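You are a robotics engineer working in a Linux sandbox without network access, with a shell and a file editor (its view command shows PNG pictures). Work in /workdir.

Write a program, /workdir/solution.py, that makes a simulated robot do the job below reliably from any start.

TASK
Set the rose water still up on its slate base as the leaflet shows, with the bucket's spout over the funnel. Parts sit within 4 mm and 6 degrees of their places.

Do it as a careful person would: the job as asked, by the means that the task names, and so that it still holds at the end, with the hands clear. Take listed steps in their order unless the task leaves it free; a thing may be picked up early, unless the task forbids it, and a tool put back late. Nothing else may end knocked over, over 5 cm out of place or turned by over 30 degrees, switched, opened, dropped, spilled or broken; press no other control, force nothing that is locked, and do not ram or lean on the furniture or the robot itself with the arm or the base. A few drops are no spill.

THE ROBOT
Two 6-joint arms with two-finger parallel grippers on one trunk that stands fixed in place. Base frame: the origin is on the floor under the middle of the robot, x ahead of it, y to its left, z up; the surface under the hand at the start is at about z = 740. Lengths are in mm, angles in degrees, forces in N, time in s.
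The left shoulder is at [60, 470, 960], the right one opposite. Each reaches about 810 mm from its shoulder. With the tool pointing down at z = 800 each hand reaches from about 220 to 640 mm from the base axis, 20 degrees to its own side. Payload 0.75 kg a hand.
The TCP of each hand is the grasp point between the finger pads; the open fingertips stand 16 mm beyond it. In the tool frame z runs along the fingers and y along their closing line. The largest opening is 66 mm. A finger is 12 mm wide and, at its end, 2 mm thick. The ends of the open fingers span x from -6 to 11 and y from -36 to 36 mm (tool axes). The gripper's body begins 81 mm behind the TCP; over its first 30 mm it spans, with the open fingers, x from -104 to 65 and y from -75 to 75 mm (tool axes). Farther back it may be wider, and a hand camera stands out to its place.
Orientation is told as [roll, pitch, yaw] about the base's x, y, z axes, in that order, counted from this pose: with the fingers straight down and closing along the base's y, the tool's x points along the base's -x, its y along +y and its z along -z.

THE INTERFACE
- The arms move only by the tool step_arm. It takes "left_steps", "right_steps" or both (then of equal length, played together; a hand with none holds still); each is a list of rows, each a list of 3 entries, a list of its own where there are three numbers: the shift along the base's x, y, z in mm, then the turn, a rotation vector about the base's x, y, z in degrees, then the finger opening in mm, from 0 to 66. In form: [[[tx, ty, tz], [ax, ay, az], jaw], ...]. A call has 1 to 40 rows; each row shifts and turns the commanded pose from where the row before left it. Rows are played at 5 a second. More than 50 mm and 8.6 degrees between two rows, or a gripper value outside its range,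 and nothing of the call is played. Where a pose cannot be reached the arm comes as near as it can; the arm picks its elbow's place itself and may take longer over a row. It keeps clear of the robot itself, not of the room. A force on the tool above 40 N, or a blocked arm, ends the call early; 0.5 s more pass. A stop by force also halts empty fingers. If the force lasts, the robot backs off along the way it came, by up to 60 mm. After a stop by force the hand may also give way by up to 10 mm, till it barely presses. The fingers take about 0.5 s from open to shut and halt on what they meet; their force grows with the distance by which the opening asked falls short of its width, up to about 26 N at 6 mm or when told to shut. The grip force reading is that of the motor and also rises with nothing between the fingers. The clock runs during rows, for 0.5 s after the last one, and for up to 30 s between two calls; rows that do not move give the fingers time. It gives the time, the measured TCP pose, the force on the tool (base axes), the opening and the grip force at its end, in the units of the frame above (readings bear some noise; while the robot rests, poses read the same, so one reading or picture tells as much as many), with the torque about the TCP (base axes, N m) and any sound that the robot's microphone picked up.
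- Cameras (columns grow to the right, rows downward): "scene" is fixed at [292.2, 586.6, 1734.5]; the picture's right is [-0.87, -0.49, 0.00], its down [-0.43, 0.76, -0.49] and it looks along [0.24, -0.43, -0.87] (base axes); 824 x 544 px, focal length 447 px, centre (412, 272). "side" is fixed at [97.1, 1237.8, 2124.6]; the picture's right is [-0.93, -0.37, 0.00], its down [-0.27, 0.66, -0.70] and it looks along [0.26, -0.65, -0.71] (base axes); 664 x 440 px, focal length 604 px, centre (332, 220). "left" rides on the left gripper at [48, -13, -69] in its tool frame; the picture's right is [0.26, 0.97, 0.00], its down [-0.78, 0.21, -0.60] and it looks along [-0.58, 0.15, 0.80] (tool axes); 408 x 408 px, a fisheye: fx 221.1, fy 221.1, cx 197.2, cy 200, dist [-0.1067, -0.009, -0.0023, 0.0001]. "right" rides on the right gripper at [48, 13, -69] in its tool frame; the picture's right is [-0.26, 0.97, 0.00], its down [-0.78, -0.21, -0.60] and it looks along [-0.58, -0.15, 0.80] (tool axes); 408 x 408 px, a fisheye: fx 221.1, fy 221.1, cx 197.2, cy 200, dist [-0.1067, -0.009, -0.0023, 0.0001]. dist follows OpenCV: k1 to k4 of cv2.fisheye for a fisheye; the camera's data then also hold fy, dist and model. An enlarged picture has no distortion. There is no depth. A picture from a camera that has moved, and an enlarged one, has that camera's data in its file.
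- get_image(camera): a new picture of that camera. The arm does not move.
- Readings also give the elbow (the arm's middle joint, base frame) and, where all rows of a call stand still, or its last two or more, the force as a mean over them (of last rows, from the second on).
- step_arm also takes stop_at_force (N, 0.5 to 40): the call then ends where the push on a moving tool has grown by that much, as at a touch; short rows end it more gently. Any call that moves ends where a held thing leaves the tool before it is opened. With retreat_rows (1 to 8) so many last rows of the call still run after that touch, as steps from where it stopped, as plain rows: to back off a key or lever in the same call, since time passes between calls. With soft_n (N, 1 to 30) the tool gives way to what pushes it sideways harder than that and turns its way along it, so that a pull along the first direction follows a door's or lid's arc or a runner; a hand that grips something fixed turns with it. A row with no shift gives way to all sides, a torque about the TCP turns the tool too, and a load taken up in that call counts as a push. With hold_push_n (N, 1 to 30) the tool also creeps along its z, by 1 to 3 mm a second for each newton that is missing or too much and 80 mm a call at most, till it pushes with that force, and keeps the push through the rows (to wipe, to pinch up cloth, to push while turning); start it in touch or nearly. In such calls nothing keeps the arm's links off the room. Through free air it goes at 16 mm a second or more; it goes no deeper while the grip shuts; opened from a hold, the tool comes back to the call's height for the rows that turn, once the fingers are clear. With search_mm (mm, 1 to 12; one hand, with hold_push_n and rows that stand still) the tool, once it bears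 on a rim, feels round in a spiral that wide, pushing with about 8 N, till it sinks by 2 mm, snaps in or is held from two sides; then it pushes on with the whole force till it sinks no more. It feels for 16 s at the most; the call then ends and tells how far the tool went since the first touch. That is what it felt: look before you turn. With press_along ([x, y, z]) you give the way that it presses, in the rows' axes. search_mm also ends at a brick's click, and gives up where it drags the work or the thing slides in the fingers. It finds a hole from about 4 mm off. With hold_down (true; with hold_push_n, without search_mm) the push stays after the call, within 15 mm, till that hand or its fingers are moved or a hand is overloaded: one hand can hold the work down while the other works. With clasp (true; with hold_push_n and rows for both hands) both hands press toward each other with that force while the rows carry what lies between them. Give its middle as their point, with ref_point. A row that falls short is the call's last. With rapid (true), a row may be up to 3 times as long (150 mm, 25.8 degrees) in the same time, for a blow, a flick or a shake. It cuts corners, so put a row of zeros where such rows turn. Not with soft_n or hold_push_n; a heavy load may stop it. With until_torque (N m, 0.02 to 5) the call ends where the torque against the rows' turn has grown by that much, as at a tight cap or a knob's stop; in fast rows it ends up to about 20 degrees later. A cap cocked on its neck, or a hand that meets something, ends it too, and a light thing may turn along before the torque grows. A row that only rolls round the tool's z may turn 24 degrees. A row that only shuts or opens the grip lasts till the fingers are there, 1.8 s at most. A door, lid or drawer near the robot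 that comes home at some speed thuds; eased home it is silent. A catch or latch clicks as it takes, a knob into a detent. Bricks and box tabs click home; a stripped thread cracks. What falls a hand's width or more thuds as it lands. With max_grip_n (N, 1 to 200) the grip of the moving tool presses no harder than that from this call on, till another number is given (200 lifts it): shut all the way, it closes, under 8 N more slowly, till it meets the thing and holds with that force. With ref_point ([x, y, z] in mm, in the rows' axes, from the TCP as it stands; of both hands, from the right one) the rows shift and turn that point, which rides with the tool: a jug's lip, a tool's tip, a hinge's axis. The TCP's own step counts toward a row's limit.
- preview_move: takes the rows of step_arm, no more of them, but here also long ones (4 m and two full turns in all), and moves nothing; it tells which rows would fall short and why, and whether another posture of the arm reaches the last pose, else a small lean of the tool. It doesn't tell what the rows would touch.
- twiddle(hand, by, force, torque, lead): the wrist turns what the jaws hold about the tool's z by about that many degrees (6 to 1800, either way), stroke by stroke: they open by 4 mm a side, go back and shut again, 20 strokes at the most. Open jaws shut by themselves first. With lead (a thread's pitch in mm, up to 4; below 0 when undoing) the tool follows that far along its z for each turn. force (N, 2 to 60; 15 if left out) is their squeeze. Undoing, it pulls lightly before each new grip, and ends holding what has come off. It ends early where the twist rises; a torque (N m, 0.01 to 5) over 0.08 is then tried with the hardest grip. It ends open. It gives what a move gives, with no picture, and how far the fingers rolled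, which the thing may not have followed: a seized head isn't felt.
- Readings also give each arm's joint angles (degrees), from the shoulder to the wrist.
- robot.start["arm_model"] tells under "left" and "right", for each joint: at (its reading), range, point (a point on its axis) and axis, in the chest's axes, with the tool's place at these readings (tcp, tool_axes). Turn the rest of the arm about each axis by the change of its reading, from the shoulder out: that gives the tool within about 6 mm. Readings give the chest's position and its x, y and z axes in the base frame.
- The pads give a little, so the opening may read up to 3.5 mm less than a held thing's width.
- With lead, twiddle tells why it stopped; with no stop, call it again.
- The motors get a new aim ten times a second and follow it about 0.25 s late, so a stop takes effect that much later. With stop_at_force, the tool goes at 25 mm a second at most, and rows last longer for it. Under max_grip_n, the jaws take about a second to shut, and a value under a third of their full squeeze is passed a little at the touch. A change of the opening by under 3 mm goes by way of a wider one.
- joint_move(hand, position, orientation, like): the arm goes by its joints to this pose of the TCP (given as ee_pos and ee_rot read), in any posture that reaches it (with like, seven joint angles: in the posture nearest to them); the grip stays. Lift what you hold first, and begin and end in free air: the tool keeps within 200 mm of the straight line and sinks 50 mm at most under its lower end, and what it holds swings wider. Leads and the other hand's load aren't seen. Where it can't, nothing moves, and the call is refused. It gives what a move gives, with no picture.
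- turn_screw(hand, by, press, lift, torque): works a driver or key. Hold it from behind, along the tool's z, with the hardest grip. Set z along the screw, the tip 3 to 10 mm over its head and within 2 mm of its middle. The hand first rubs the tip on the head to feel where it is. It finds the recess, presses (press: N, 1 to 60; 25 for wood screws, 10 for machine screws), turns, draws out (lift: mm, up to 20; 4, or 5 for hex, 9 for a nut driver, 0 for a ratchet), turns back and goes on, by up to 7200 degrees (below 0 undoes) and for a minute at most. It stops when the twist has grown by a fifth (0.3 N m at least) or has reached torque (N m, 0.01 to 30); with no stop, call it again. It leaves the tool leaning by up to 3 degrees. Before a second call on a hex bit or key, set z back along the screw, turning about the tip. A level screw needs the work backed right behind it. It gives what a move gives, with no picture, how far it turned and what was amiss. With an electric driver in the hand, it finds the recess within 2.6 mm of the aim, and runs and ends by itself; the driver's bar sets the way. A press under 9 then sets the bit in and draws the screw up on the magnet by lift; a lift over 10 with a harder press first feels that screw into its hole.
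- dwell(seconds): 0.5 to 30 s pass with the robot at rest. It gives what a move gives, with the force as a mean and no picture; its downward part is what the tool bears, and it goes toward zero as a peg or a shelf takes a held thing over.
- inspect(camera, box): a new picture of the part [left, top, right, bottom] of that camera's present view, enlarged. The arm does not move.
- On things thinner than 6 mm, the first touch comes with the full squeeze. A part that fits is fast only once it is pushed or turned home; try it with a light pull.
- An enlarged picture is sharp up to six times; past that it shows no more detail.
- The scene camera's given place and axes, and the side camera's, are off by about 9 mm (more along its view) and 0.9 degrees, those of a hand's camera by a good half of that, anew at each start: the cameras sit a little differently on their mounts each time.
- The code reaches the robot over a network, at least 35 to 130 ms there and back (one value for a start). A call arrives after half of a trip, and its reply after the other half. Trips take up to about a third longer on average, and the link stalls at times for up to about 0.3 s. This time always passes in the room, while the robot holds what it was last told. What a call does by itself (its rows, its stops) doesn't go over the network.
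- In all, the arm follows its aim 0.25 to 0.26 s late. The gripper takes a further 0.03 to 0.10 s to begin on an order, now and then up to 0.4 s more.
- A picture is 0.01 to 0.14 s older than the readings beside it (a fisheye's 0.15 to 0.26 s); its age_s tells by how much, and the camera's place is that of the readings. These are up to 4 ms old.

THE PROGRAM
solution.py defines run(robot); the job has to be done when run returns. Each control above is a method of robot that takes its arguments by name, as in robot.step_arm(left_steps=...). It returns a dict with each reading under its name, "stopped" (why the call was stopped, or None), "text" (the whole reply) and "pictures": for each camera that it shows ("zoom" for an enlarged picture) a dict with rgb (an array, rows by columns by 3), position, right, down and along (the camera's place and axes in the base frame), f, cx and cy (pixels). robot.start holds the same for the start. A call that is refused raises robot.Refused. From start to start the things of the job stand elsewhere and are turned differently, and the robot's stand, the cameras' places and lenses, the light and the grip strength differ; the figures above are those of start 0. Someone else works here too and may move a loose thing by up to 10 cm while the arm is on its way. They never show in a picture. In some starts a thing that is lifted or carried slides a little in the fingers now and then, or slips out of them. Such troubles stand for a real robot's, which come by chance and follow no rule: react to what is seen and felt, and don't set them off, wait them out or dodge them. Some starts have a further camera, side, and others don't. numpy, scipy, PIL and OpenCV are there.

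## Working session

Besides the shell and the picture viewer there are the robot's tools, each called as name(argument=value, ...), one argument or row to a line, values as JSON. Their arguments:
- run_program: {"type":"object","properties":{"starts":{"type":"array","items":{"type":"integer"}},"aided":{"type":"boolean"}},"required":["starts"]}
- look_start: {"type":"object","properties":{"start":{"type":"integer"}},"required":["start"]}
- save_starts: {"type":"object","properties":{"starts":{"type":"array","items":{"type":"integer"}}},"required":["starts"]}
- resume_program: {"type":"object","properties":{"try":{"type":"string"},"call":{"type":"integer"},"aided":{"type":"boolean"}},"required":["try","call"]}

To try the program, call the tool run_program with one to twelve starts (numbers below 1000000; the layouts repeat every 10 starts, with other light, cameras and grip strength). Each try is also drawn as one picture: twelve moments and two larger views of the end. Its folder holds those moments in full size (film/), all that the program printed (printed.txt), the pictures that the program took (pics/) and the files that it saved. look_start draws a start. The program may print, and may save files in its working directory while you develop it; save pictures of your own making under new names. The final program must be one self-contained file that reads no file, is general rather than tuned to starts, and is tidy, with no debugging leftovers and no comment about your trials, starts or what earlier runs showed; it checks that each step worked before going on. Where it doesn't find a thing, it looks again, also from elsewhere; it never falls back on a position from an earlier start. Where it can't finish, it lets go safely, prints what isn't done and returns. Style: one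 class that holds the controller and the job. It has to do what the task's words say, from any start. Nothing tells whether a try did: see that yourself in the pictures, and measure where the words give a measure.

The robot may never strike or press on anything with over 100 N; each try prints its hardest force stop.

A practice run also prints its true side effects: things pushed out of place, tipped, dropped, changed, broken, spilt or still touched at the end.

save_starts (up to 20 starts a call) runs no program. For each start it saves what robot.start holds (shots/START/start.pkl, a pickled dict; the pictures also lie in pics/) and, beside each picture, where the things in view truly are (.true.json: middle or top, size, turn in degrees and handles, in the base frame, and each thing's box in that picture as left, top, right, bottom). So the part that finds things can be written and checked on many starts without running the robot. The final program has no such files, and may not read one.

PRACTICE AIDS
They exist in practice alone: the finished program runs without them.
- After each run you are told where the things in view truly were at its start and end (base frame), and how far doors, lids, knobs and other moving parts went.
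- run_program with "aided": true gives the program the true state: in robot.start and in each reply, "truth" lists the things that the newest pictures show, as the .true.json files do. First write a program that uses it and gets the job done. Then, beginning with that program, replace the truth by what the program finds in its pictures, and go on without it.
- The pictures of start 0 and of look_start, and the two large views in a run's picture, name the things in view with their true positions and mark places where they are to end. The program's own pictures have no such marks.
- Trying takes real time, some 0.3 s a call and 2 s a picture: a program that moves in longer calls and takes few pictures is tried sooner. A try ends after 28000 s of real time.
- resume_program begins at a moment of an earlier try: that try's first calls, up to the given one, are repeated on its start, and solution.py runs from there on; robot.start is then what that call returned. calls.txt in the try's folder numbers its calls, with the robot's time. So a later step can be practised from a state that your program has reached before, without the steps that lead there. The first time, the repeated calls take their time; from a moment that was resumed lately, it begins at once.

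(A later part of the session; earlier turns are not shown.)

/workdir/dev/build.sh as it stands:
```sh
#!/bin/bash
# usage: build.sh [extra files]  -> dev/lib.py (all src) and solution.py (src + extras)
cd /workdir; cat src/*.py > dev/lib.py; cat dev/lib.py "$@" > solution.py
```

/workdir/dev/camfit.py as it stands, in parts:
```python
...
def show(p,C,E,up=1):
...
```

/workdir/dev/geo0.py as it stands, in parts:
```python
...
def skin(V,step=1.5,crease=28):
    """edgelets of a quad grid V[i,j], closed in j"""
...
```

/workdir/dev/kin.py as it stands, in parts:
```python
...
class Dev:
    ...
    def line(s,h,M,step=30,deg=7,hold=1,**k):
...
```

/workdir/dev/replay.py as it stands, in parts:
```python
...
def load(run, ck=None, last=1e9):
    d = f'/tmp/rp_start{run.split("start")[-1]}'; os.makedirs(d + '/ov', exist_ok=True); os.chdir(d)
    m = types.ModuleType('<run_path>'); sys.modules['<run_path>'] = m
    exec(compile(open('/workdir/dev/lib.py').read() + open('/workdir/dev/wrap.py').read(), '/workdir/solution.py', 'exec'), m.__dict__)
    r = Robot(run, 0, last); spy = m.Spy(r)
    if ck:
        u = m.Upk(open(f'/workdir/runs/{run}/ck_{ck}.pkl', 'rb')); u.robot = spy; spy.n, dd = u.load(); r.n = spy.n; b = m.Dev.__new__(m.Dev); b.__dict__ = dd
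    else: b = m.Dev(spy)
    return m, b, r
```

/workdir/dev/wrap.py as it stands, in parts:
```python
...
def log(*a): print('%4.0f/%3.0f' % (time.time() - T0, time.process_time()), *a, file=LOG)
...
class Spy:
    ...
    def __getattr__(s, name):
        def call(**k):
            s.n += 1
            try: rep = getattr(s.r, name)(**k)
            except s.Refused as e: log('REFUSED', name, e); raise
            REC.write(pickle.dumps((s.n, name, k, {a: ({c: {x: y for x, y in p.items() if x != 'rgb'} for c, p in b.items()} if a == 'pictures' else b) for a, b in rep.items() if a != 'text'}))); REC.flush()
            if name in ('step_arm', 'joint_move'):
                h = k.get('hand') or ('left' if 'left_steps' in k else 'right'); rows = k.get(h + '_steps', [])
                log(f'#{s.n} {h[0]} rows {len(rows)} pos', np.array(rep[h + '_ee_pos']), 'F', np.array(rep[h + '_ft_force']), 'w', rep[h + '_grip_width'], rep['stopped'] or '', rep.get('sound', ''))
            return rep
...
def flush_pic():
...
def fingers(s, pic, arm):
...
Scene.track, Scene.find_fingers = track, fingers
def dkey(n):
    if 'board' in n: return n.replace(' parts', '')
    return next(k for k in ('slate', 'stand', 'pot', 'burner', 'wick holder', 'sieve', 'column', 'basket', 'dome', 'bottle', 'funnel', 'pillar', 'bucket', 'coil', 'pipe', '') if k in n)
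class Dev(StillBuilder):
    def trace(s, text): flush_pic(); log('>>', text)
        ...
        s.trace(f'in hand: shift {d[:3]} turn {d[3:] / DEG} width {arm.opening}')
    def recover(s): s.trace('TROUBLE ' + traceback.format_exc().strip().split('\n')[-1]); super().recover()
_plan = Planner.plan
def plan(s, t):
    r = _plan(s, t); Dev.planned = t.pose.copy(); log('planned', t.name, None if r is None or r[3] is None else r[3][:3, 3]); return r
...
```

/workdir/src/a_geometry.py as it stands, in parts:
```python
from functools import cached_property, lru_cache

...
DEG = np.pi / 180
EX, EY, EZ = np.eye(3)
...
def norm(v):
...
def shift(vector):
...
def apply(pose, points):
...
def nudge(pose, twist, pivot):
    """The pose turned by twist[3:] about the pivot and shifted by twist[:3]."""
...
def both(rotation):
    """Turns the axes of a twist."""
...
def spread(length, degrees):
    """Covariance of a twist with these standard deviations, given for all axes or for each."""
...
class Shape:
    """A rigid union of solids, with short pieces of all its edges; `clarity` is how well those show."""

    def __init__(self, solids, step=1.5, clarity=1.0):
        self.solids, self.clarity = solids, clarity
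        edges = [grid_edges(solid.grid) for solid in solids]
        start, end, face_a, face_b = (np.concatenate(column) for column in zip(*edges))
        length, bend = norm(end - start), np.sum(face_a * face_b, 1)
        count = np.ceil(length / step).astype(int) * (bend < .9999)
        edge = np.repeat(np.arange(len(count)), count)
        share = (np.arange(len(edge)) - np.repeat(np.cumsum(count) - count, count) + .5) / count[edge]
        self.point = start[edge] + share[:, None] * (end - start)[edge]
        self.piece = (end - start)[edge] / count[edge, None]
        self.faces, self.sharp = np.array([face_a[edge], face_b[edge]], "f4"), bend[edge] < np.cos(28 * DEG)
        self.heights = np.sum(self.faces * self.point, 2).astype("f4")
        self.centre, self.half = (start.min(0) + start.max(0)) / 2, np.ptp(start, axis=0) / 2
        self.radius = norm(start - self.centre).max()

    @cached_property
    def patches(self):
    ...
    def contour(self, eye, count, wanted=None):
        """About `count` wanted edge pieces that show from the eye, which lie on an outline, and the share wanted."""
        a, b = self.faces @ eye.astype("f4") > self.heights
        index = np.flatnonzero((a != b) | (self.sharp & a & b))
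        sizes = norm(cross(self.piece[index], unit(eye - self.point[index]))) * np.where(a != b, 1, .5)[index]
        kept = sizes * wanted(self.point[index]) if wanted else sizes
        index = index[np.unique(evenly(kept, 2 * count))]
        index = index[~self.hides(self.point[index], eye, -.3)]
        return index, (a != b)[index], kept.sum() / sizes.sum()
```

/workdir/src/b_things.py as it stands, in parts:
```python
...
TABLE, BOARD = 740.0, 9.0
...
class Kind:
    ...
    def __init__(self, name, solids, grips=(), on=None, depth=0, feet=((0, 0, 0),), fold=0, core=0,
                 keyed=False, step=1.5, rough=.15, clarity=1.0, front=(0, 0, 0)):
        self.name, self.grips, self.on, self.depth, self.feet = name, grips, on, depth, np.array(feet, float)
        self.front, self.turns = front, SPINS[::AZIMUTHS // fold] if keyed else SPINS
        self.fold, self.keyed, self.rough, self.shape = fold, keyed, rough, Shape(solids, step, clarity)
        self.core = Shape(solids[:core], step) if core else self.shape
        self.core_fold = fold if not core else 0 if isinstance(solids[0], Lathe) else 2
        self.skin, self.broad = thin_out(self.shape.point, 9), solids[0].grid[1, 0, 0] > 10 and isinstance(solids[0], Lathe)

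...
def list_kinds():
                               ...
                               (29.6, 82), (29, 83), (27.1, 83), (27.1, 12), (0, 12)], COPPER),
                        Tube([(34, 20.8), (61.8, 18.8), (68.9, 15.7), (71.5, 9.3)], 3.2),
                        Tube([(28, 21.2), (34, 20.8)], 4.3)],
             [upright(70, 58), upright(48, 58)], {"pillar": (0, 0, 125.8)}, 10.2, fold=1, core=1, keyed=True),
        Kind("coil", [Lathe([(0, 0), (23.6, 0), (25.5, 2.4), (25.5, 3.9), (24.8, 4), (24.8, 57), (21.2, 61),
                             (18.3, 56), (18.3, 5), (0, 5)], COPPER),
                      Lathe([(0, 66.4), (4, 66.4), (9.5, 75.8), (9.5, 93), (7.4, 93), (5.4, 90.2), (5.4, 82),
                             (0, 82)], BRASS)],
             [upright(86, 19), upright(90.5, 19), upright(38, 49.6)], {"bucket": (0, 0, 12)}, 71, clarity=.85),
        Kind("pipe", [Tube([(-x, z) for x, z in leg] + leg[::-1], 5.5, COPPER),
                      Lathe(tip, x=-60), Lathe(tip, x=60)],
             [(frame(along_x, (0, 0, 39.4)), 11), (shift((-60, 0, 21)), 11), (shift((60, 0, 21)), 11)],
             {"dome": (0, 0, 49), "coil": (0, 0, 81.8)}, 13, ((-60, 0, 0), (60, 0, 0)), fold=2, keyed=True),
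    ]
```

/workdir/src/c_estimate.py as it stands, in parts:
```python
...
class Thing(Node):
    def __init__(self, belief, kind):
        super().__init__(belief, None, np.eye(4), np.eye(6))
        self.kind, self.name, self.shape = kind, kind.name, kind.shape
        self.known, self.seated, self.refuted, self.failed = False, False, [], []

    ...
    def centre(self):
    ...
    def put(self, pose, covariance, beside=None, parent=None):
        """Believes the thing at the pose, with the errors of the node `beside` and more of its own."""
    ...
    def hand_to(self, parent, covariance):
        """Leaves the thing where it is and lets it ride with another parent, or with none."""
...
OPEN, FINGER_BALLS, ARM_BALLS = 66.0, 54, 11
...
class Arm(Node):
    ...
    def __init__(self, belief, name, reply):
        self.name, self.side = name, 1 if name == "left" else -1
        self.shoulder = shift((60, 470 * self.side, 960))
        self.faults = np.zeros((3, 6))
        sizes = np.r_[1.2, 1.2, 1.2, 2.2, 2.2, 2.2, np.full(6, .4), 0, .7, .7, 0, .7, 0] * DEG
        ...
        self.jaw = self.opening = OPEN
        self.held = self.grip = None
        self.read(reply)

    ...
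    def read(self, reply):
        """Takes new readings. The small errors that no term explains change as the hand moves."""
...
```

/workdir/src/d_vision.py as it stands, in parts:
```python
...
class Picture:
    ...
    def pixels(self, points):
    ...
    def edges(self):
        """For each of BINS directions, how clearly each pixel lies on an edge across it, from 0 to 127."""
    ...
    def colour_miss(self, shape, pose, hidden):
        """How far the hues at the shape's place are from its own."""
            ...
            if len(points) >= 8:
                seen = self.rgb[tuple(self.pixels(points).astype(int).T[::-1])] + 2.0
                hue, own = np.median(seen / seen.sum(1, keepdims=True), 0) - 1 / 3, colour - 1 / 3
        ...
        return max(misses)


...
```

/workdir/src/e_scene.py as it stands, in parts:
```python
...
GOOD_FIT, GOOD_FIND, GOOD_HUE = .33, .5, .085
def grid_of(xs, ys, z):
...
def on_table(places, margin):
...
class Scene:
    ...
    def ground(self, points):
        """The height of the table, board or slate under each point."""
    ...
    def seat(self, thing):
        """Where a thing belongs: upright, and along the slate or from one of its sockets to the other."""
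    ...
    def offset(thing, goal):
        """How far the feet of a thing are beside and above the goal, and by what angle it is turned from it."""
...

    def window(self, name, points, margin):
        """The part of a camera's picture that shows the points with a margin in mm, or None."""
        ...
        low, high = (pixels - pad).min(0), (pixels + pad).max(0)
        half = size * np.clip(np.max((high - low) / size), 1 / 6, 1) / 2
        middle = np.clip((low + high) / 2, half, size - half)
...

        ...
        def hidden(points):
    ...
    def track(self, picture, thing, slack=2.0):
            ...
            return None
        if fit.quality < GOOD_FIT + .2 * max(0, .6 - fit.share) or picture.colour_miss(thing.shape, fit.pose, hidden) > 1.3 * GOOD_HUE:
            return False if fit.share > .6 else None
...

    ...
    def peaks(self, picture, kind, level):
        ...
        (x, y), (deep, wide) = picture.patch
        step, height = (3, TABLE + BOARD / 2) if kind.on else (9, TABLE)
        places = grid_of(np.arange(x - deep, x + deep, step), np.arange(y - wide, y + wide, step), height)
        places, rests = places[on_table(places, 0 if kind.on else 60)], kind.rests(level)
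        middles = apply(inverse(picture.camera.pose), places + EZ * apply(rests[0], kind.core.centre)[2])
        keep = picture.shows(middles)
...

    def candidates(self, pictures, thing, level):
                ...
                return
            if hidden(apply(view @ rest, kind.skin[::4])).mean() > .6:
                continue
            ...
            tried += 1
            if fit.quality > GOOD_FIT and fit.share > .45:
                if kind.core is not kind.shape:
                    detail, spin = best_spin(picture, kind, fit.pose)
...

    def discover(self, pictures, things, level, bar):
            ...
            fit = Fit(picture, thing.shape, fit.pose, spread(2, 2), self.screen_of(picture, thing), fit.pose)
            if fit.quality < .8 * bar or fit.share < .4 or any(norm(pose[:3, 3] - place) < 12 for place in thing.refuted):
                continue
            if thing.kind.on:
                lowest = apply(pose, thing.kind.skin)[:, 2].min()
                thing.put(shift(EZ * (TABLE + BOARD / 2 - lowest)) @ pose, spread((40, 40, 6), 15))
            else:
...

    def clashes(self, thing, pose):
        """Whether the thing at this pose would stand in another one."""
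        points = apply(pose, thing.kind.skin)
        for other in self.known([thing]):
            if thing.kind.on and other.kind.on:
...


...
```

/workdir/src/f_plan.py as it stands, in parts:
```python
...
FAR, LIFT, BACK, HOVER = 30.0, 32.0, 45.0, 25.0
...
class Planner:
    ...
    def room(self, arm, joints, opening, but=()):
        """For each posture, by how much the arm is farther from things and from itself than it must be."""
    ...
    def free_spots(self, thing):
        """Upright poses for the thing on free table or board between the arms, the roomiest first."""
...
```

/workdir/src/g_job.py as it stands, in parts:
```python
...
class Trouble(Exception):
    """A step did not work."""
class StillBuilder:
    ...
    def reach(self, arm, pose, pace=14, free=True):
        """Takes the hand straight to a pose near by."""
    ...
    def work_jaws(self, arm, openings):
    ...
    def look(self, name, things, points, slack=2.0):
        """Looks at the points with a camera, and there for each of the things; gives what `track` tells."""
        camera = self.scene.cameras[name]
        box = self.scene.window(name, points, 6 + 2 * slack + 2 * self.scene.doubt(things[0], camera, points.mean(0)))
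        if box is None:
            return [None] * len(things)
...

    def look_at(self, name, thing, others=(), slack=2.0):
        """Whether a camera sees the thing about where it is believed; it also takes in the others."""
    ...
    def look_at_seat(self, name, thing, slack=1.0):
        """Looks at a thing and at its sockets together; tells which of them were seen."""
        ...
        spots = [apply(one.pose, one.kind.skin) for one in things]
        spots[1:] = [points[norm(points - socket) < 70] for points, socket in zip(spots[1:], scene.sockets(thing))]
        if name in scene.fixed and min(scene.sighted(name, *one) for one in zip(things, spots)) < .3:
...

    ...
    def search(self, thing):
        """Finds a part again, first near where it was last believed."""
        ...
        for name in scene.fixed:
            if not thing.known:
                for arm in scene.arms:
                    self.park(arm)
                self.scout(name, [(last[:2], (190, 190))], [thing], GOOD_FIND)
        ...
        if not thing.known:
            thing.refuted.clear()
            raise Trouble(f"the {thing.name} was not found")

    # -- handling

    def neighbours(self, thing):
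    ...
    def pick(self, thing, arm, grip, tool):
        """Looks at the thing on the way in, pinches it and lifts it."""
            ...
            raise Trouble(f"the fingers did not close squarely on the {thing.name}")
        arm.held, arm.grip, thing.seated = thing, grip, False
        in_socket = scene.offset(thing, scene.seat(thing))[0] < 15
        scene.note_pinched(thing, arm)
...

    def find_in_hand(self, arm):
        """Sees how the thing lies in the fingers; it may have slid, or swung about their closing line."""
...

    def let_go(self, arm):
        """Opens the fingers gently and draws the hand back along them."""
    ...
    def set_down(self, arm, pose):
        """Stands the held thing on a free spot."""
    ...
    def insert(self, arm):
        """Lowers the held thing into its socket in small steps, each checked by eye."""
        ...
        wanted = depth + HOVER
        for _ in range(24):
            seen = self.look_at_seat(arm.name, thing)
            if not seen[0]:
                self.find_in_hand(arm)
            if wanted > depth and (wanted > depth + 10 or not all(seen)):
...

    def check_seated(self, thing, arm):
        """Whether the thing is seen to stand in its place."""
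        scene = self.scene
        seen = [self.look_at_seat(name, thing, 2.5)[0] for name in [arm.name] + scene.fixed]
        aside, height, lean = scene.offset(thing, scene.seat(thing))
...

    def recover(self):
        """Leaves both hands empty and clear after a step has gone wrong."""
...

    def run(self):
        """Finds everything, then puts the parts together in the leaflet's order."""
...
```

View /workdir/view/a.png

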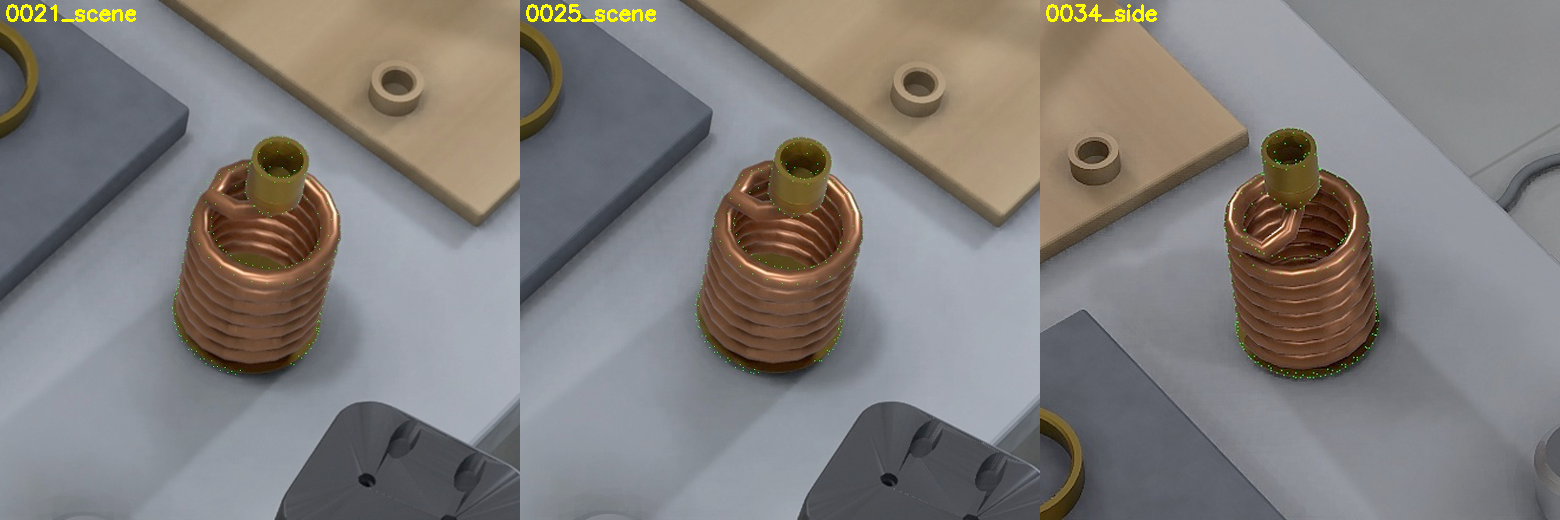

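```bash
cd /workdir; cat > dev/ed.py <<'EOF'
def sub(f,a,b,n=1):
    f='/workdir/'+{'a':'src/a_geometry.py','b':'src/b_things.py','c':'src/c_estimate.py','d':'src/d_vision.py','e':'src/e_scene.py','f':'src/f_plan.py','g':'src/g_job.py','w':'dev/wrap.py'}[f]
    s=open(f).read(); assert s.count(a)>=1,(f,a); assert n==0 or s.count(a)==1,('many',f,a); open(f,'w').write(s.replace(a,b))
def between(f,a,z,b):
    """replace from a up to (not including) z"""
    g='/workdir/'+{'a':'src/a_geometry.py','b':'src/b_things.py','c':'src/c_estimate.py','d':'src/d_vision.py','e':'src/e_scene.py','f':'src/f_plan.py','g':'src/g_job.py','w':'dev/wrap.py'}[f]
    s=open(g).read(); assert s.count(a)==1,(f,a,s.count(a)); i=s.index(a); j=s.index(z,i+1) if z else len(s); open(g,'w').write(s[:i]+b+s[j:])
EOF
cd dev; python - <<'EOF'
from ed import *
sub('a','''    """A rigid union of solids, with short pieces of all its edges; `clarity` is how well those show."""

    def __init__(self, solids, step=1.5, clarity=1.0):''','''    """A rigid union of solids, with short pieces of all its edges.

    `clarity` is how well those show; between the two heights `vague` they are not to be relied on.
    """

    def __init__(self, solids, step=1.5, clarity=1.0, vague=(0, 0)):''')
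sub('a',"        self.radius = norm(start - self.centre).max()\n","        self.radius = norm(start - self.centre).max()\n        self.true = (self.point[:, 2] <= vague[0]) | (self.point[:, 2] >= vague[1])\n")
sub('a',"np.flatnonzero((a != b) | (self.sharp & a & b))","np.flatnonzero(self.true & ((a != b) | (self.sharp & a & b)))")
sub('b',"keyed=False, step=1.5, rough=.15, clarity=1.0, front=(0, 0, 0)):","keyed=False, step=1.5, rough=.15, front=(0, 0, 0), **looks):")
sub('b',"Shape(solids, step, clarity)","Shape(solids, step, **looks)")
sub('b',"71, clarity=.85)","71, clarity=.85, vague=(52, 70))")
sub('d',"seen = self.rgb[tuple(self.pixels(points).astype(int).T[::-1])] + 2.0","seen = self.rgb[tuple(self.pixels(points).astype(int).T[::-1])] + 6.0")
sub('e','''        if fit.quality < GOOD_FIT + .2 * max(0, .6 - fit.share) or picture.colour_miss(thing.shape, fit.pose, hidden) > 1.3 * GOOD_HUE:''','''        if fit.quality < GOOD_FIT + .2 * max(0, .6 - fit.share):''')
sub('e','''        step, height = (3, TABLE + BOARD / 2) if kind.on else (9, TABLE)
        places = grid_of(np.arange(x - deep, x + deep, step), np.arange(y - wide, y + wide, step), height)
        places, rests = places[on_table(places, 0 if kind.on else 60)], kind.rests(level)
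''','''        step = 3 if kind.on else 9
        places = grid_of(np.arange(x - deep, x + deep, step), np.arange(y - wide, y + wide, step), TABLE)
        places, rests = places[on_table(places, 0 if kind.on else 60)], kind.rests(level)
        places[:, 2] = self.ground(places) if kind.on else TABLE
''')
sub('e',"hidden(apply(view @ rest, kind.skin[::4])).mean() > .6","hidden(apply(view @ shift(3 * EZ) @ rest, kind.skin[::1 + len(kind.skin) // 100])).mean() > .65")
sub('e',"            if fit.quality > GOOD_FIT and fit.share > .45:\n","            if fit.quality > GOOD_FIT and fit.share > .45 and fit.pose[:3, 2] @ (view @ rest)[:3, 2] > np.cos(32 * DEG):\n")
sub('e'," or any(norm(pose[:3, 3] - place) < 12 for place in thing.refuted)","")
sub('e','''                lowest = apply(pose, thing.kind.skin)[:, 2].min()
                thing.put(shift(EZ * (TABLE + BOARD / 2 - lowest)) @ pose, spread((40, 40, 6), 15))''','''                points = apply(pose, thing.kind.skin)
                thing.put(shift(EZ * np.max(self.ground(points) - points[:, 2])) @ pose, spread((40, 40, 5), 15))''')
sub('c',"self.known, self.seated, self.refuted, self.failed = False, False, [], []","self.known, self.seated, self.failed = False, False, []")
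sub('e',"def window(self, name, points, margin):","def window(self, name, points, margin, most=1.0):")
sub('e',"1 / 6, 1) / 2","1 / 6, most) / 2")
sub('g',"            thing.refuted.clear()\n","")
sub('g',"points.mean(0)))\n        if box is None","points.mean(0)), .7)\n        if box is None")
sub('g',"norm(points - socket) < 70]","norm(points - socket) < 45]")
sub('g','''    # -- handling
''','''    def review(self):
        """Looks whether the loose parts still stand where they are believed, and finds those that do not."""
        scene = self.scene
        for side in (1, -1):
            loose = [thing for thing in scene.parts if thing.known and not thing.seated and side * thing.centre[1] > 0]
            points = [apply(thing.pose, thing.kind.skin) for thing in loose]
            for thing, seen in zip(loose, self.look("scene", loose, np.vstack(points)) if loose else ()):
                if seen is False and not any(self.look_at(name, thing, slack=4) for name in scene.fixed):
                    thing.known = False
        for thing in scene.parts:
            if not thing.known and not thing.seated:
                self.search(thing)

    # -- handling
''')
sub('g','''        if not thing.known:
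            raise Trouble(f"the {thing.name} was not found")
''','')
between('g',"    def find_in_hand(self, arm):","    def let_go",'''    def feel_grip(self, arm):
        """Makes sure that the thing is still between the fingers."""
        thing = arm.held
        if arm.opening < arm.grip.width - 6 and not self.look_at(arm.name, thing, slack=4):
            arm.held, thing.known = None, False
            thing.hand_to(None, spread(1, 1))
            raise Trouble(f"the {thing.name} left the fingers")

    def find_in_hand(self, arm):
        """Sees how the thing lies in the fingers; it may have slid, or swung about their closing line."""
        thing, tool = arm.held, arm.tool.pose
        self.feel_grip(arm)
        if self.look_at(arm.name, thing, slack=1.5):
            return
        pivot, pose, axes = apply(thing.pose, arm.grip.site[:3, 3]), thing.pose, both(tool[:3, :3])
        for angle in (0, 15, -15, 35, -35, 55, -55, 80, -80):
            swung = nudge(pose, np.r_[0, 0, 0, tool[:3, 1] * angle * DEG], pivot)
            thing.put(swung, axes @ spread((4, 1, 4), (2, 8, 2)) @ axes.T, arm.tool, arm.tool)
            if self.look_at(arm.name, thing, slack=2):
                return
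        thing.put(pose, axes @ spread((3, 1, 3), (2, 6, 2)) @ axes.T, arm.tool, arm.tool)
        if not any(self.look_at(name, thing, slack=3) for name in self.scene.fixed):
            raise Trouble(f"the {thing.name} was not seen in the hand")

''')
sub('g','''        arm.held, arm.grip, thing.seated = thing, grip, False
''','''        arm.held, arm.grip, arm.origin, thing.seated = thing, grip, thing.pose, False
''')
sub('c',"self.held = self.grip = None","self.held = self.grip = self.origin = None")
between('g',"    def recover(self):","    def run(self):",'''    def stow(self, arm):
        """Gets rid of the held thing gently: on a free spot, or else where it was taken from."""
        scene, thing = self.scene, arm.held
        aside, height, _ = scene.offset(thing, scene.seat(thing))
        if aside < 25 and height < thing.kind.depth + HOVER - 5:
            with suppress(Trouble):
                self.reach(arm, shift(EZ * (thing.kind.depth + HOVER - height)) @ arm.tool.pose, 8)
        for spot in [*self.planner.free_spots(thing), arm.origin]:
            if arm.held:
                with suppress(Trouble):
                    self.set_down(arm, spot)

    def recover(self):
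        """Leaves both hands empty and clear after a step has gone wrong."""
        for arm in self.scene.arms:
            with suppress(Trouble):
                if arm.held:
                    self.feel_grip(arm)
                    self.stow(arm)
            with suppress(Trouble):
                if arm.held:
                    self.let_go(arm)
                elif self.planner.room(arm, arm.joints[None], round(arm.opening))[0] < 3:
                    self.work_jaws(arm, [max(arm.jaw, min(OPEN, arm.opening + 14))] * 4)
                    self.reach(arm, arm.tool.pose @ shift(-EZ * BACK))

    def install(self, thing):
        """Brings one part to its place, and tries again where a step does not work."""
        scene = self.scene
        for _ in range(6):
            try:
                self.review()
                if not thing.known:
                    raise Trouble(f"the {thing.name} was not found")
                if scene.offset(thing, scene.seat(thing))[0] < 4 and self.check_seated(thing, scene.fixed):
                    return
                plan = self.planner.plan(thing)
                if plan is None:
                    break
                arm, grip, tool, stopover = plan
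                self.pick(thing, arm, grip, tool)
                if stopover is not None:
                    self.set_down(arm, stopover)
                    continue
                self.insert(arm)
                if self.check_seated(thing, [arm.name] + scene.fixed):
                    return
            except Trouble as trouble:
                print(trouble)
                self.recover()
        raise Trouble(f"the {thing.name} is not in its place")

''')
sub('g','''    def check_seated(self, thing, arm):''','''    def check_seated(self, thing, cameras):''')
sub('g',"for name in [arm.name] + scene.fixed]","for name in cameras]")
sub('g',"        for _ in range(24):\n            seen = self.look_at_seat(arm.name, thing)\n","        for _ in range(24):\n            self.feel_grip(arm)\n            seen = self.look_at_seat(arm.name, thing)\n")
sub('a',"from functools","from contextlib import suppress\nfrom functools")
sub('w',"    def recover(s): s.trace('TROUBLE ' + traceback.format_exc().strip().split('\\n')[-1]); super().recover()\n","")
sub('w',"def dkey(n):","def _init(s, text): Exception.__init__(s, text); flush_pic(); log('>> TROUBLE', text)\nTrouble.__init__ = _init\ndef dkey(n):")
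sub('w',"'w', rep[h + '_grip_width'], rep['stopped'] or '', rep.get('sound', ''))","'w', rep[h + '_grip_width'], rep['stopped'] or '', [l for l in rep['text'].split('\\n') if 'ound' in l or 'heard' in l] or '')")
EOF
cd ..; dev/build.sh dev/wrap.py; echo '{}' > dev/conf.json; export OMP_NUM_THREADS=1 OPENBLAS_NUM_THREADS=1; cat > /tmp/t1.py <<'EOF'
import sys; sys.path.insert(0,'/workdir/dev')
from replay import *
m,b,r=load('011_start39',last=23)
try: b.run()
except Diverged as e: print(e)
m.flush_pic()
EOF
python /tmp/t1.py; grep found /tmp/rp_start39/log.txt | cut -c1-100
```

```text
Traceback (most recent call last):
  File "/tmp/t1.py", line 4, in <module>
    try: b.run()
         ~~~~~^^
  File "/workdir/solution.py", line 1891, in run
    self.survey()
    ~~~~~~~~~~~^^
  File "/workdir/solution.py", line 1973, in survey
    if not getattr(s, 'surveyed', False): super().survey(); s.surveyed = True; s.report()
                                          ~~~~~~~~~~~~~~^^
  File "/workdir/solution.py", line 1656, in survey
    self.park(arm)
    ~~~~~~~~~^^^^^
  File "/workdir/solution.py", line 1560, in park
    self.travel(arm, self.rests[arm])
    ~~~~~~~~~~~^^^^^^^^^^^^^^^^^^^^^^
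  File "/workdir/solution.py", line 1549, in travel
    self.anchor(arm)
    ~~~~~~~~~~~^^^^^
  File "/workdir/solution.py", line 1495, in anchor
    self.take_readings(self.robot.joint_move(
                       ~~~~~~~~~~~~~~~~~~~~~^
        hand=arm.name, position=pose[:3, 3].tolist(),
        ^^^^^^^^^^^^^^^^^^^^^^^^^^^^^^^^^^^^^^^^^^^^^
        orientation=Rotation.from_matrix(pose[:3, :3] @ DOWN).as_euler("xyz", degrees=True).tolist(),
        ^^^^^^^^^^^^^^^^^^^^^^^^^^^^^^^^^^^^^^^^^^^^^^^^^^^^^^^^^^^^^^^^^^^^^^^^^^^^^^^^^^^^^^^^^^^^^
        like=np.insert(aim / DEG * [-s, 1, 1, -s, 1, -s], 2, 0).tolist()))
        ^^^^^^^^^^^^^^^^^^^^^^^^^^^^^^^^^^^^^^^^^^^^^^^^^^^^^^^^^^^^^^^^^
  File "/workdir/solution.py", line 1927, in call
    log(f'#{s.n} {h[0]} rows {len(rows)} pos', np.array(rep[h + '_ee_pos']), 'F', np.array(rep[h + '_ft_force']), 'w', rep[h + '_grip_width'], rep['stopped'] or '', [l for l in rep['text'].split('\n') if 'ound' in l or 'heard' in l] or '')
                                                                                                                                                                                 ~~~^^^^^^^^
KeyError: 'text'
```

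```bash
cd /workdir; sed -i "s/for l in rep\['text'\].split/for l in rep.get('text', '').split/" dev/wrap.py; dev/build.sh dev/wrap.py; export OMP_NUM_THREADS=1 OPENBLAS_NUM_THREADS=1; python /tmp/t1.py; grep found /tmp/rp_start39/log.txt | cut -c1-100; python - <<'EOF'
import pickle
f=open('/workdir/runs/011_start39/rec.pkl','rb'); r=pickle.load(f); r=pickle.load(f); print(r[3].keys())
EOF
```

```text
(24, 'inspect')
  16/ 17 >> found pipe [ 318.7 -334.   767.5] tilt 5 q0.80 -> False 0.80
  16/ 17 >> found pillar [ 415.1 -515.3  808. ] tilt 0 q0.79 -> False 0.79
  16/ 17 >> found bucket [ 535.5 -294.5  790.5] tilt 0 q0.58 -> True 0.65
  16/ 17 >> found coil [ 320.9 -121.6  786.5] tilt 0 q0.75 -> False 0.75
  16/ 17 >> found pot [618.4 -23.  779.1] tilt 0 q0.69 -> False 0.69
  16/ 17 >> found dome [333.4 102.4 771. ] tilt 0 q0.73 -> False 0.73
  17/ 18 >> found bottle [ 629.8 -126.4  786.2] tilt 1 q0.67 -> False 0.67
  17/ 18 >> found basket [528.5 275.4 778.1] tilt 0 q0.72 -> False 0.72
  17/ 18 >> found column [584.6 115.3 776.1] tilt 0 q0.65 -> False 0.65
  17/ 18 >> found funnel [ 279.3 -482.6  761.5] tilt 0 q0.73 -> False 0.73
  17/ 18 >> found basket [528.6 275.4 778.1] tilt 0 q0.68 -> False 0.68
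dict_keys(['stopped', 't', 'left_ee_pos', 'left_ee_rot', 'left_ft_force', 'left_mean force', 'left_ft_torque', 'left_grip_width', 'left_gripper_force', 'left_joint angles', 'left_elbow', 'right_ee_pos', 'right_ee_rot', 'right_ft_force', 'right_mean force', 'right_ft_torque', 'right_grip_width', 'right_gripper_force', 'right_joint angles', 'right_elbow', "left joints allow a turn about the tool's z of", 'chest position', 'chest axes', 'pictures'])
```

run_program(
  starts=[40,42,43,44,45,47],
)

```text
start 40: the program ran to its end; ended at 718 s after 449 calls; force stops 0; side effects: none; picture: runs/012_start40/film.png
truly, at the start (base frame, mm): slate still base middle [510.0, -20.0, 757.0], turned -90.0 degrees; spirit burner middle [366.0, 314.0, 761.0], turned 114.0 degrees; brass wick holder middle [391.0, 88.0, 753.0], turned 150.0 degrees; black pot stand middle [506.0, 487.0, 768.0], turned 179.0 degrees; copper pot middle [527.0, 209.0, 788.0], turned -71.0 degrees; sieve plate middle [625.0, 261.0, 760.0], turned -4.0 degrees; copper column middle [446.0, 367.0, 785.0], turned -76.0 degrees; rose petal basket middle [604.0, 353.0, 778.0], turned 134.0 degrees; onion dome middle [635.0, 62.0, 771.0], turned -4.0 degrees; rose water bottle middle [579.0, -359.0, 795.0], turned 155.0 degrees; drip funnel middle [618.0, -244.0, 770.0], turned -120.0 degrees; wooden pillar middle [616.0, -510.0, 808.0], turned -138.0 degrees; cooling bucket middle [498.0, -234.0, 790.0], turned 25.0 degrees; cooling coil middle [678.0, -70.0, 786.0], turned 141.0 degrees; arched steam pipe middle [472.0, -403.0, 773.0], turned 102.0 degrees; boiler parts board middle [471.0, 294.0, 748.0], turned -90.0 degrees
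truly, at the end (base frame, mm): slate still base middle [510.0, -20.0, 757.0], turned -90.0 degrees; spirit burner middle [510.0, 71.0, 770.0], turned 135.0 degrees; brass wick holder middle [510.0, 71.0, 784.0], turned 162.0 degrees; black pot stand middle [509.0, 72.0, 786.0], turned 136.0 degrees; copper pot middle [509.0, 72.0, 841.0], turned -57.0 degrees; sieve plate middle [509.0, 73.0, 877.0], turned -29.0 degrees; copper column middle [509.0, 72.0, 904.0], turned -103.0 degrees; rose petal basket middle [510.0, 72.0, 923.0], turned 105.0 degrees; onion dome middle [509.0, 72.0, 959.0], turned -36.0 degrees; rose water bottle middle [510.0, -119.0, 804.0], turned -180.0 degrees; drip funnel middle [510.0, -120.0, 851.0], turned -63.0 degrees; wooden pillar middle [616.0, -510.0, 808.0], turned -138.0 degrees; cooling bucket middle [498.0, -234.0, 790.0], turned 25.0 degrees; cooling coil middle [678.0, -70.0, 786.0], turned 141.0 degrees; arched steam pipe middle [472.0, -403.0, 773.0], turned 102.0 degrees
survey 180s cpu 38 []
the fingers did not close squarely on the pot
the funnel is not in its place
end 1427s cpu 125 calls 449 seated 9

start 42: the program ran to its end; ended at 2354 s after 1244 calls; force stops 0; side effects: none; picture: runs/012_start42/film.png
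truly, at the start (base frame, mm): slate still base middle [537.0, -17.0, 757.0], turned 85.0 degrees; spirit burner middle [355.0, -149.0, 752.0], turned 59.0 degrees; brass wick holder middle [607.0, 277.0, 753.0], turned -34.0 degrees; black pot stand middle [284.0, 412.0, 773.0], turned 30.0 degrees; copper pot middle [425.0, 230.0, 788.0], turned -90.0 degrees; sieve plate middle [306.0, 120.0, 753.0], turned -49.0 degrees; copper column middle [581.0, 459.0, 776.0], turned 148.0 degrees; rose petal basket middle [379.0, 436.0, 774.0], turned -164.0 degrees; onion dome middle [639.0, 208.0, 769.0], turned -76.0 degrees; rose water bottle middle [433.0, -340.0, 795.0], turned 12.0 degrees; drip funnel middle [304.0, -291.0, 770.0], turned -115.0 degrees; wooden pillar middle [579.0, -393.0, 817.0], turned 150.0 degrees; cooling bucket middle [313.0, -529.0, 764.0], turned -172.0 degrees; cooling coil middle [567.0, -511.0, 786.0], turned 112.0 degrees; arched steam pipe middle [367.0, -2.0, 764.0], turned -144.0 degrees; cooler parts board middle [444.0, -323.0, 752.0], turned -90.0 degrees
truly, at the end (base frame, mm): slate still base middle [537.0, -17.0, 757.0], turned 85.0 degrees; spirit burner middle [527.0, -108.0, 770.0], turned 58.0 degrees; brass wick holder middle [527.0, -108.0, 784.0], turned -126.0 degrees; black pot stand middle [528.0, -109.0, 786.0], turned 153.0 degrees; copper pot middle [528.0, -108.0, 841.0], turned -25.0 degrees; sieve plate middle [529.0, -108.0, 877.0], turned -92.0 degrees; copper column middle [528.0, -108.0, 904.0], turned 160.0 degrees; rose petal basket middle [527.0, -107.0, 923.0], turned -87.0 degrees; onion dome middle [527.0, -108.0, 959.0], turned -69.0 degrees; rose water bottle middle [546.0, 83.0, 804.0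], turned -67.0 degrees; drip funnel middle [547.0, 83.0, 851.0], turned 170.0 degrees; wooden pillar middle [540.0, 11.0, 826.0], turned 58.0 degrees; cooling bucket middle [542.0, 33.0, 924.0], turned 86.0 degrees; cooling coil middle [389.0, -84.0, 786.0], turned -112.0 degrees; arched steam pipe middle [367.0, -2.0, 764.0], turned -144.0 degrees
survey 412s cpu 80 ['dome MISSING']
a place is beyond the left arm's reach
no clear way was found for the right arm
a place is beyond the right arm's reach
the coil does not go in
the coil does not go in
the coil does not go in
the coil does not go in
the coil does not go in
the coil is not in its place
end 4935s cpu 375 calls 1244 seated 12

start 43: the program ran to its end; ended at 1 s after 1 calls; force stops 0; side effects: none; picture: runs/012_start43/film.png
truly, at the start (base frame, mm): slate still base middle [513.0, -120.0, 757.0], turned -89.0 degrees; spirit burner middle [399.0, -165.0, 752.0], turned 167.0 degrees; brass wick holder middle [432.0, 212.0, 762.0], turned -114.0 degrees; black pot stand middle [400.0, 340.0, 775.0], turned -112.0 degrees; copper pot middle [451.0, 108.0, 788.0], turned -94.0 degrees; sieve plate middle [382.0, -42.0, 753.0], turned -56.0 degrees; copper column middle [547.0, 419.0, 766.0], turned 177.0 degrees; rose petal basket middle [584.0, 156.0, 778.0], turned 80.0 degrees; onion dome middle [492.0, 208.0, 780.0], turned -5.0 degrees; rose water bottle middle [743.0, -533.0, 786.0], turned 180.0 degrees; drip funnel middle [354.0, -346.0, 770.0], turned -73.0 degrees; wooden pillar middle [593.0, -629.0, 764.0], turned -7.0 degrees; cooling bucket middle [419.0, -542.0, 792.0], turned 141.0 degrees; cooling coil middle [374.0, -243.0, 786.0], turned 157.0 degrees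; arched steam pipe middle [733.0, -263.0, 764.0], turned -130.0 degrees; boiler parts board middle [501.0, 203.0, 748.0], turned -91.0 degrees
truly, at the end (base frame, mm): slate still base middle [513.0, -120.0, 757.0], turned -89.0 degrees; spirit burner middle [399.0, -165.0, 752.0], turned 167.0 degrees; brass wick holder middle [432.0, 212.0, 762.0], turned -114.0 degrees; black pot stand middle [400.0, 340.0, 775.0], turned -112.0 degrees; copper pot middle [451.0, 108.0, 788.0], turned -94.0 degrees; sieve plate middle [382.0, -42.0, 753.0], turned -56.0 degrees; copper column middle [547.0, 419.0, 766.0], turned 177.0 degrees; rose petal basket middle [584.0, 156.0, 778.0], turned 80.0 degrees; onion dome middle [492.0, 208.0, 780.0], turned -5.0 degrees; rose water bottle middle [743.0, -533.0, 786.0], turned 180.0 degrees; drip funnel middle [354.0, -346.0, 770.0], turned -73.0 degrees; wooden pillar middle [593.0, -629.0, 764.0], turned -7.0 degrees; cooling bucket middle [419.0, -542.0, 792.0], turned 141.0 degrees; cooling coil middle [374.0, -243.0, 786.0], turned 157.0 degrees; arched steam pipe middle [733.0, -263.0, 764.0], turned -130.0 degrees; boiler parts board middle [501.0, 203.0, 748.0], turned -91.0 degrees
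no clear way was found for the left arm
Traceback (most recent call last):
  File "solution.py", line 1897, in run
    self.park(arm)
    ~~~~~~~~~^^^^^
  File "solution.py", line 1560, in park
    self.travel(arm, self.rests[arm])
    ~~~~~~~~~~~^^^^^^^^^^^^^^^^^^^^^^
  File "solution.py", line 1553, in travel
    raise Trouble(f"no clear way was found for the {arm.name} arm")
<run_path>.Trouble: no clear way was found for the left arm
end 5s cpu 4 calls 1 seated 0

start 44: the program ran to its end; ended at 6 s after 3 calls; force stops 0; side effects: none; picture: runs/012_start44/film.png
truly, at the start (base frame, mm): slate still base middle [510.0, -70.0, 757.0], turned -90.0 degrees; spirit burner middle [663.0, -89.0, 752.0], turned -23.0 degrees; brass wick holder middle [428.0, 112.0, 753.0], turned -100.0 degrees; black pot stand middle [331.0, 305.0, 774.0], turned -36.0 degrees; copper pot middle [504.0, 261.0, 788.0], turned 27.0 degrees; sieve plate middle [383.0, 60.0, 753.0], turned -9.0 degrees; copper column middle [493.0, 365.0, 785.0], turned 81.0 degrees; rose petal basket middle [376.0, 459.0, 769.0], turned -95.0 degrees; onion dome middle [617.0, 267.0, 780.0], turned -41.0 degrees; rose water bottle middle [453.0, -265.0, 795.0], turned -62.0 degrees; drip funnel middle [471.0, -381.0, 770.0], turned -116.0 degrees; wooden pillar middle [624.0, -596.0, 764.0], turned -1.0 degrees; cooling bucket middle [712.0, -288.0, 764.0], turned 70.0 degrees; cooling coil middle [349.0, -34.0, 786.0], turned 91.0 degrees; arched steam pipe middle [406.0, -108.0, 764.0], turned -98.0 degrees; boiler parts board middle [490.0, 245.0, 748.0], turned -90.0 degrees
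truly, at the end (base frame, mm): slate still base middle [510.0, -70.0, 757.0], turned -90.0 degrees; spirit burner middle [663.0, -89.0, 752.0], turned -23.0 degrees; brass wick holder middle [428.0, 112.0, 753.0], turned -100.0 degrees; black pot stand middle [331.0, 305.0, 774.0], turned -36.0 degrees; copper pot middle [504.0, 261.0, 788.0], turned 27.0 degrees; sieve plate middle [383.0, 60.0, 753.0], turned -9.0 degrees; copper column middle [493.0, 365.0, 785.0], turned 81.0 degrees; rose petal basket middle [376.0, 459.0, 769.0], turned -95.0 degrees; onion dome middle [617.0, 267.0, 780.0], turned -41.0 degrees; rose water bottle middle [453.0, -265.0, 795.0], turned -62.0 degrees; drip funnel middle [471.0, -381.0, 770.0], turned -116.0 degrees; wooden pillar middle [624.0, -596.0, 764.0], turned -1.0 degrees; cooling bucket middle [712.0, -288.0, 764.0], turned 70.0 degrees; cooling coil middle [349.0, -34.0, 786.0], turned 91.0 degrees; arched steam pipe middle [406.0, -108.0, 764.0], turned -98.0 degrees; cooler parts board middle [490.0, -385.0, 752.0], turned -90.0 degrees
no clear way was found for the right arm
Traceback (most recent call last):
  File "solution.py", line 1897, in run
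    self.park(arm)
    ~~~~~~~~~^^^^^
  File "solution.py", line 1560, in park
    self.travel(arm, self.rests[arm])
    ~~~~~~~~~~~^^^^^^^^^^^^^^^^^^^^^^
  File "solution.py", line 1553, in travel
    raise Trouble(f"no clear way was found for the {arm.name} arm")
<run_path>.Trouble: no clear way was found for the right arm
end 11s cpu 4 calls 3 seated 0

start 45: the program ran to its end; ended at 1 s after 1 calls; force stops 0; side effects: none; picture: runs/012_start45/film.png
truly, at the start (base frame, mm): slate still base middle [450.0, -104.0, 757.0], turned 4.0 degrees; spirit burner middle [343.0, 241.0, 761.0], turned 29.0 degrees; brass wick holder middle [351.0, 362.0, 748.0], turned -68.0 degrees; black pot stand middle [560.0, 151.0, 777.0], turned -65.0 degrees; copper pot middle [425.0, 130.0, 788.0], turned -90.0 degrees; sieve plate middle [477.0, 277.0, 762.0], turned 0.0 degrees; copper column middle [415.0, 427.0, 776.0], turned 115.0 degrees; rose petal basket middle [369.0, 20.0, 769.0], turned -63.0 degrees; onion dome middle [517.0, 34.0, 771.0], turned -6.0 degrees; rose water bottle middle [523.0, -502.0, 795.0], turned 60.0 degrees; drip funnel middle [624.0, -633.0, 761.0], turned 39.0 degrees; wooden pillar middle [370.0, -642.0, 808.0], turned 123.0 degrees; cooling bucket middle [338.0, -424.0, 790.0], turned 54.0 degrees; cooling coil middle [472.0, -245.0, 786.0], turned 121.0 degrees; arched steam pipe middle [329.0, -243.0, 764.0], turned -39.0 degrees; cooler parts board middle [440.0, -435.0, 752.0], turned -90.0 degrees
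truly, at the end (base frame, mm): slate still base middle [450.0, -104.0, 757.0], turned 4.0 degrees; spirit burner middle [343.0, 241.0, 761.0], turned 29.0 degrees; brass wick holder middle [351.0, 362.0, 748.0], turned -68.0 degrees; black pot stand middle [560.0, 151.0, 777.0], turned -65.0 degrees; copper pot middle [425.0, 130.0, 788.0], turned -90.0 degrees; sieve plate middle [477.0, 277.0, 762.0], turned 0.0 degrees; copper column middle [415.0, 427.0, 776.0], turned 115.0 degrees; rose petal basket middle [369.0, 20.0, 769.0], turned -63.0 degrees; onion dome middle [517.0, 34.0, 771.0], turned -6.0 degrees; rose water bottle middle [523.0, -502.0, 795.0], turned 60.0 degrees; drip funnel middle [624.0, -633.0, 761.0], turned 39.0 degrees; wooden pillar middle [370.0, -642.0, 808.0], turned 123.0 degrees; cooling bucket middle [338.0, -424.0, 790.0], turned 54.0 degrees; cooling coil middle [472.0, -245.0, 786.0], turned 121.0 degrees; arched steam pipe middle [329.0, -243.0, 764.0], turned -39.0 degrees; cooler parts board middle [440.0, -435.0, 752.0], turned -90.0 degrees
no clear way was found for the left arm
Traceback (most recent call last):
  File "solution.py", line 1897, in run
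    self.park(arm)
    ~~~~~~~~~^^^^^
  File "solution.py", line 1560, in park
    self.travel(arm, self.rests[arm])
    ~~~~~~~~~~~^^^^^^^^^^^^^^^^^^^^^^
  File "solution.py", line 1553, in travel
    raise Trouble(f"no clear way was found for the {arm.name} arm")
<run_path>.Trouble: no clear way was found for the left arm
end 6s cpu 4 calls 1 seated 0

start 47: the program ran to its end; ended at 809 s after 254 calls; force stops 0; side effects: none; picture: runs/012_start47/film.png
truly, at the start (base frame, mm): slate still base middle [488.0, -5.0, 757.0], turned -13.0 degrees; spirit burner middle [467.0, 375.0, 761.0], turned -5.0 degrees; brass wick holder middle [495.0, 449.0, 753.0], turned -69.0 degrees; black pot stand middle [593.0, 282.0, 777.0], turned 71.0 degrees; copper pot middle [443.0, 167.0, 788.0], turned -177.0 degrees; sieve plate middle [536.0, 151.0, 762.0], turned -137.0 degrees; copper column middle [615.0, 170.0, 785.0], turned 100.0 degrees; rose petal basket middle [518.0, 301.0, 778.0], turned -87.0 degrees; onion dome middle [621.0, 479.0, 771.0], turned -113.0 degrees; rose water bottle middle [316.0, -286.0, 786.0], turned -86.0 degrees; drip funnel middle [368.0, -160.0, 761.0], turned -83.0 degrees; wooden pillar middle [692.0, -174.0, 808.0], turned -167.0 degrees; cooling bucket middle [606.0, -435.0, 790.0], turned -169.0 degrees; cooling coil middle [490.0, -165.0, 786.0], turned 118.0 degrees; arched steam pipe middle [420.0, -275.0, 768.0], turned 98.0 degrees; boiler parts board middle [489.0, 276.0, 748.0], turned -94.0 degrees
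truly, at the end (base frame, mm): slate still base middle [488.0, -5.0, 757.0], turned -13.0 degrees; spirit burner middle [398.0, 16.0, 770.0], turned -30.0 degrees; brass wick holder middle [495.0, 449.0, 753.0], turned -69.0 degrees; black pot stand middle [593.0, 282.0, 777.0], turned 71.0 degrees; copper pot middle [443.0, 167.0, 788.0], turned -177.0 degrees; sieve plate middle [536.0, 151.0, 762.0], turned -137.0 degrees; copper column middle [615.0, 170.0, 785.0], turned 100.0 degrees; rose petal basket middle [518.0, 301.0, 778.0], turned -87.0 degrees; onion dome middle [621.0, 479.0, 771.0], turned -113.0 degrees; rose water bottle middle [316.0, -286.0, 786.0], turned -86.0 degrees; drip funnel middle [368.0, -160.0, 761.0], turned -83.0 degrees; wooden pillar middle [692.0, -174.0, 808.0], turned -167.0 degrees; cooling bucket middle [606.0, -435.0, 790.0], turned -169.0 degrees; cooling coil middle [490.0, -165.0, 786.0], turned 118.0 degrees; arched steam pipe middle [420.0, -275.0, 768.0], turned 98.0 degrees
survey 210s cpu 47 []
the burner is not where it was
the left arm was stopped: stopped in row 30 (left hand): the held thing left the tool; the commanded pose is now the measured one
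the burner was not found
the burner was not found
the burner was not found
the burner is not where it was
the burner is not in its place
end 1121s cpu 153 calls 254 seated 0
```

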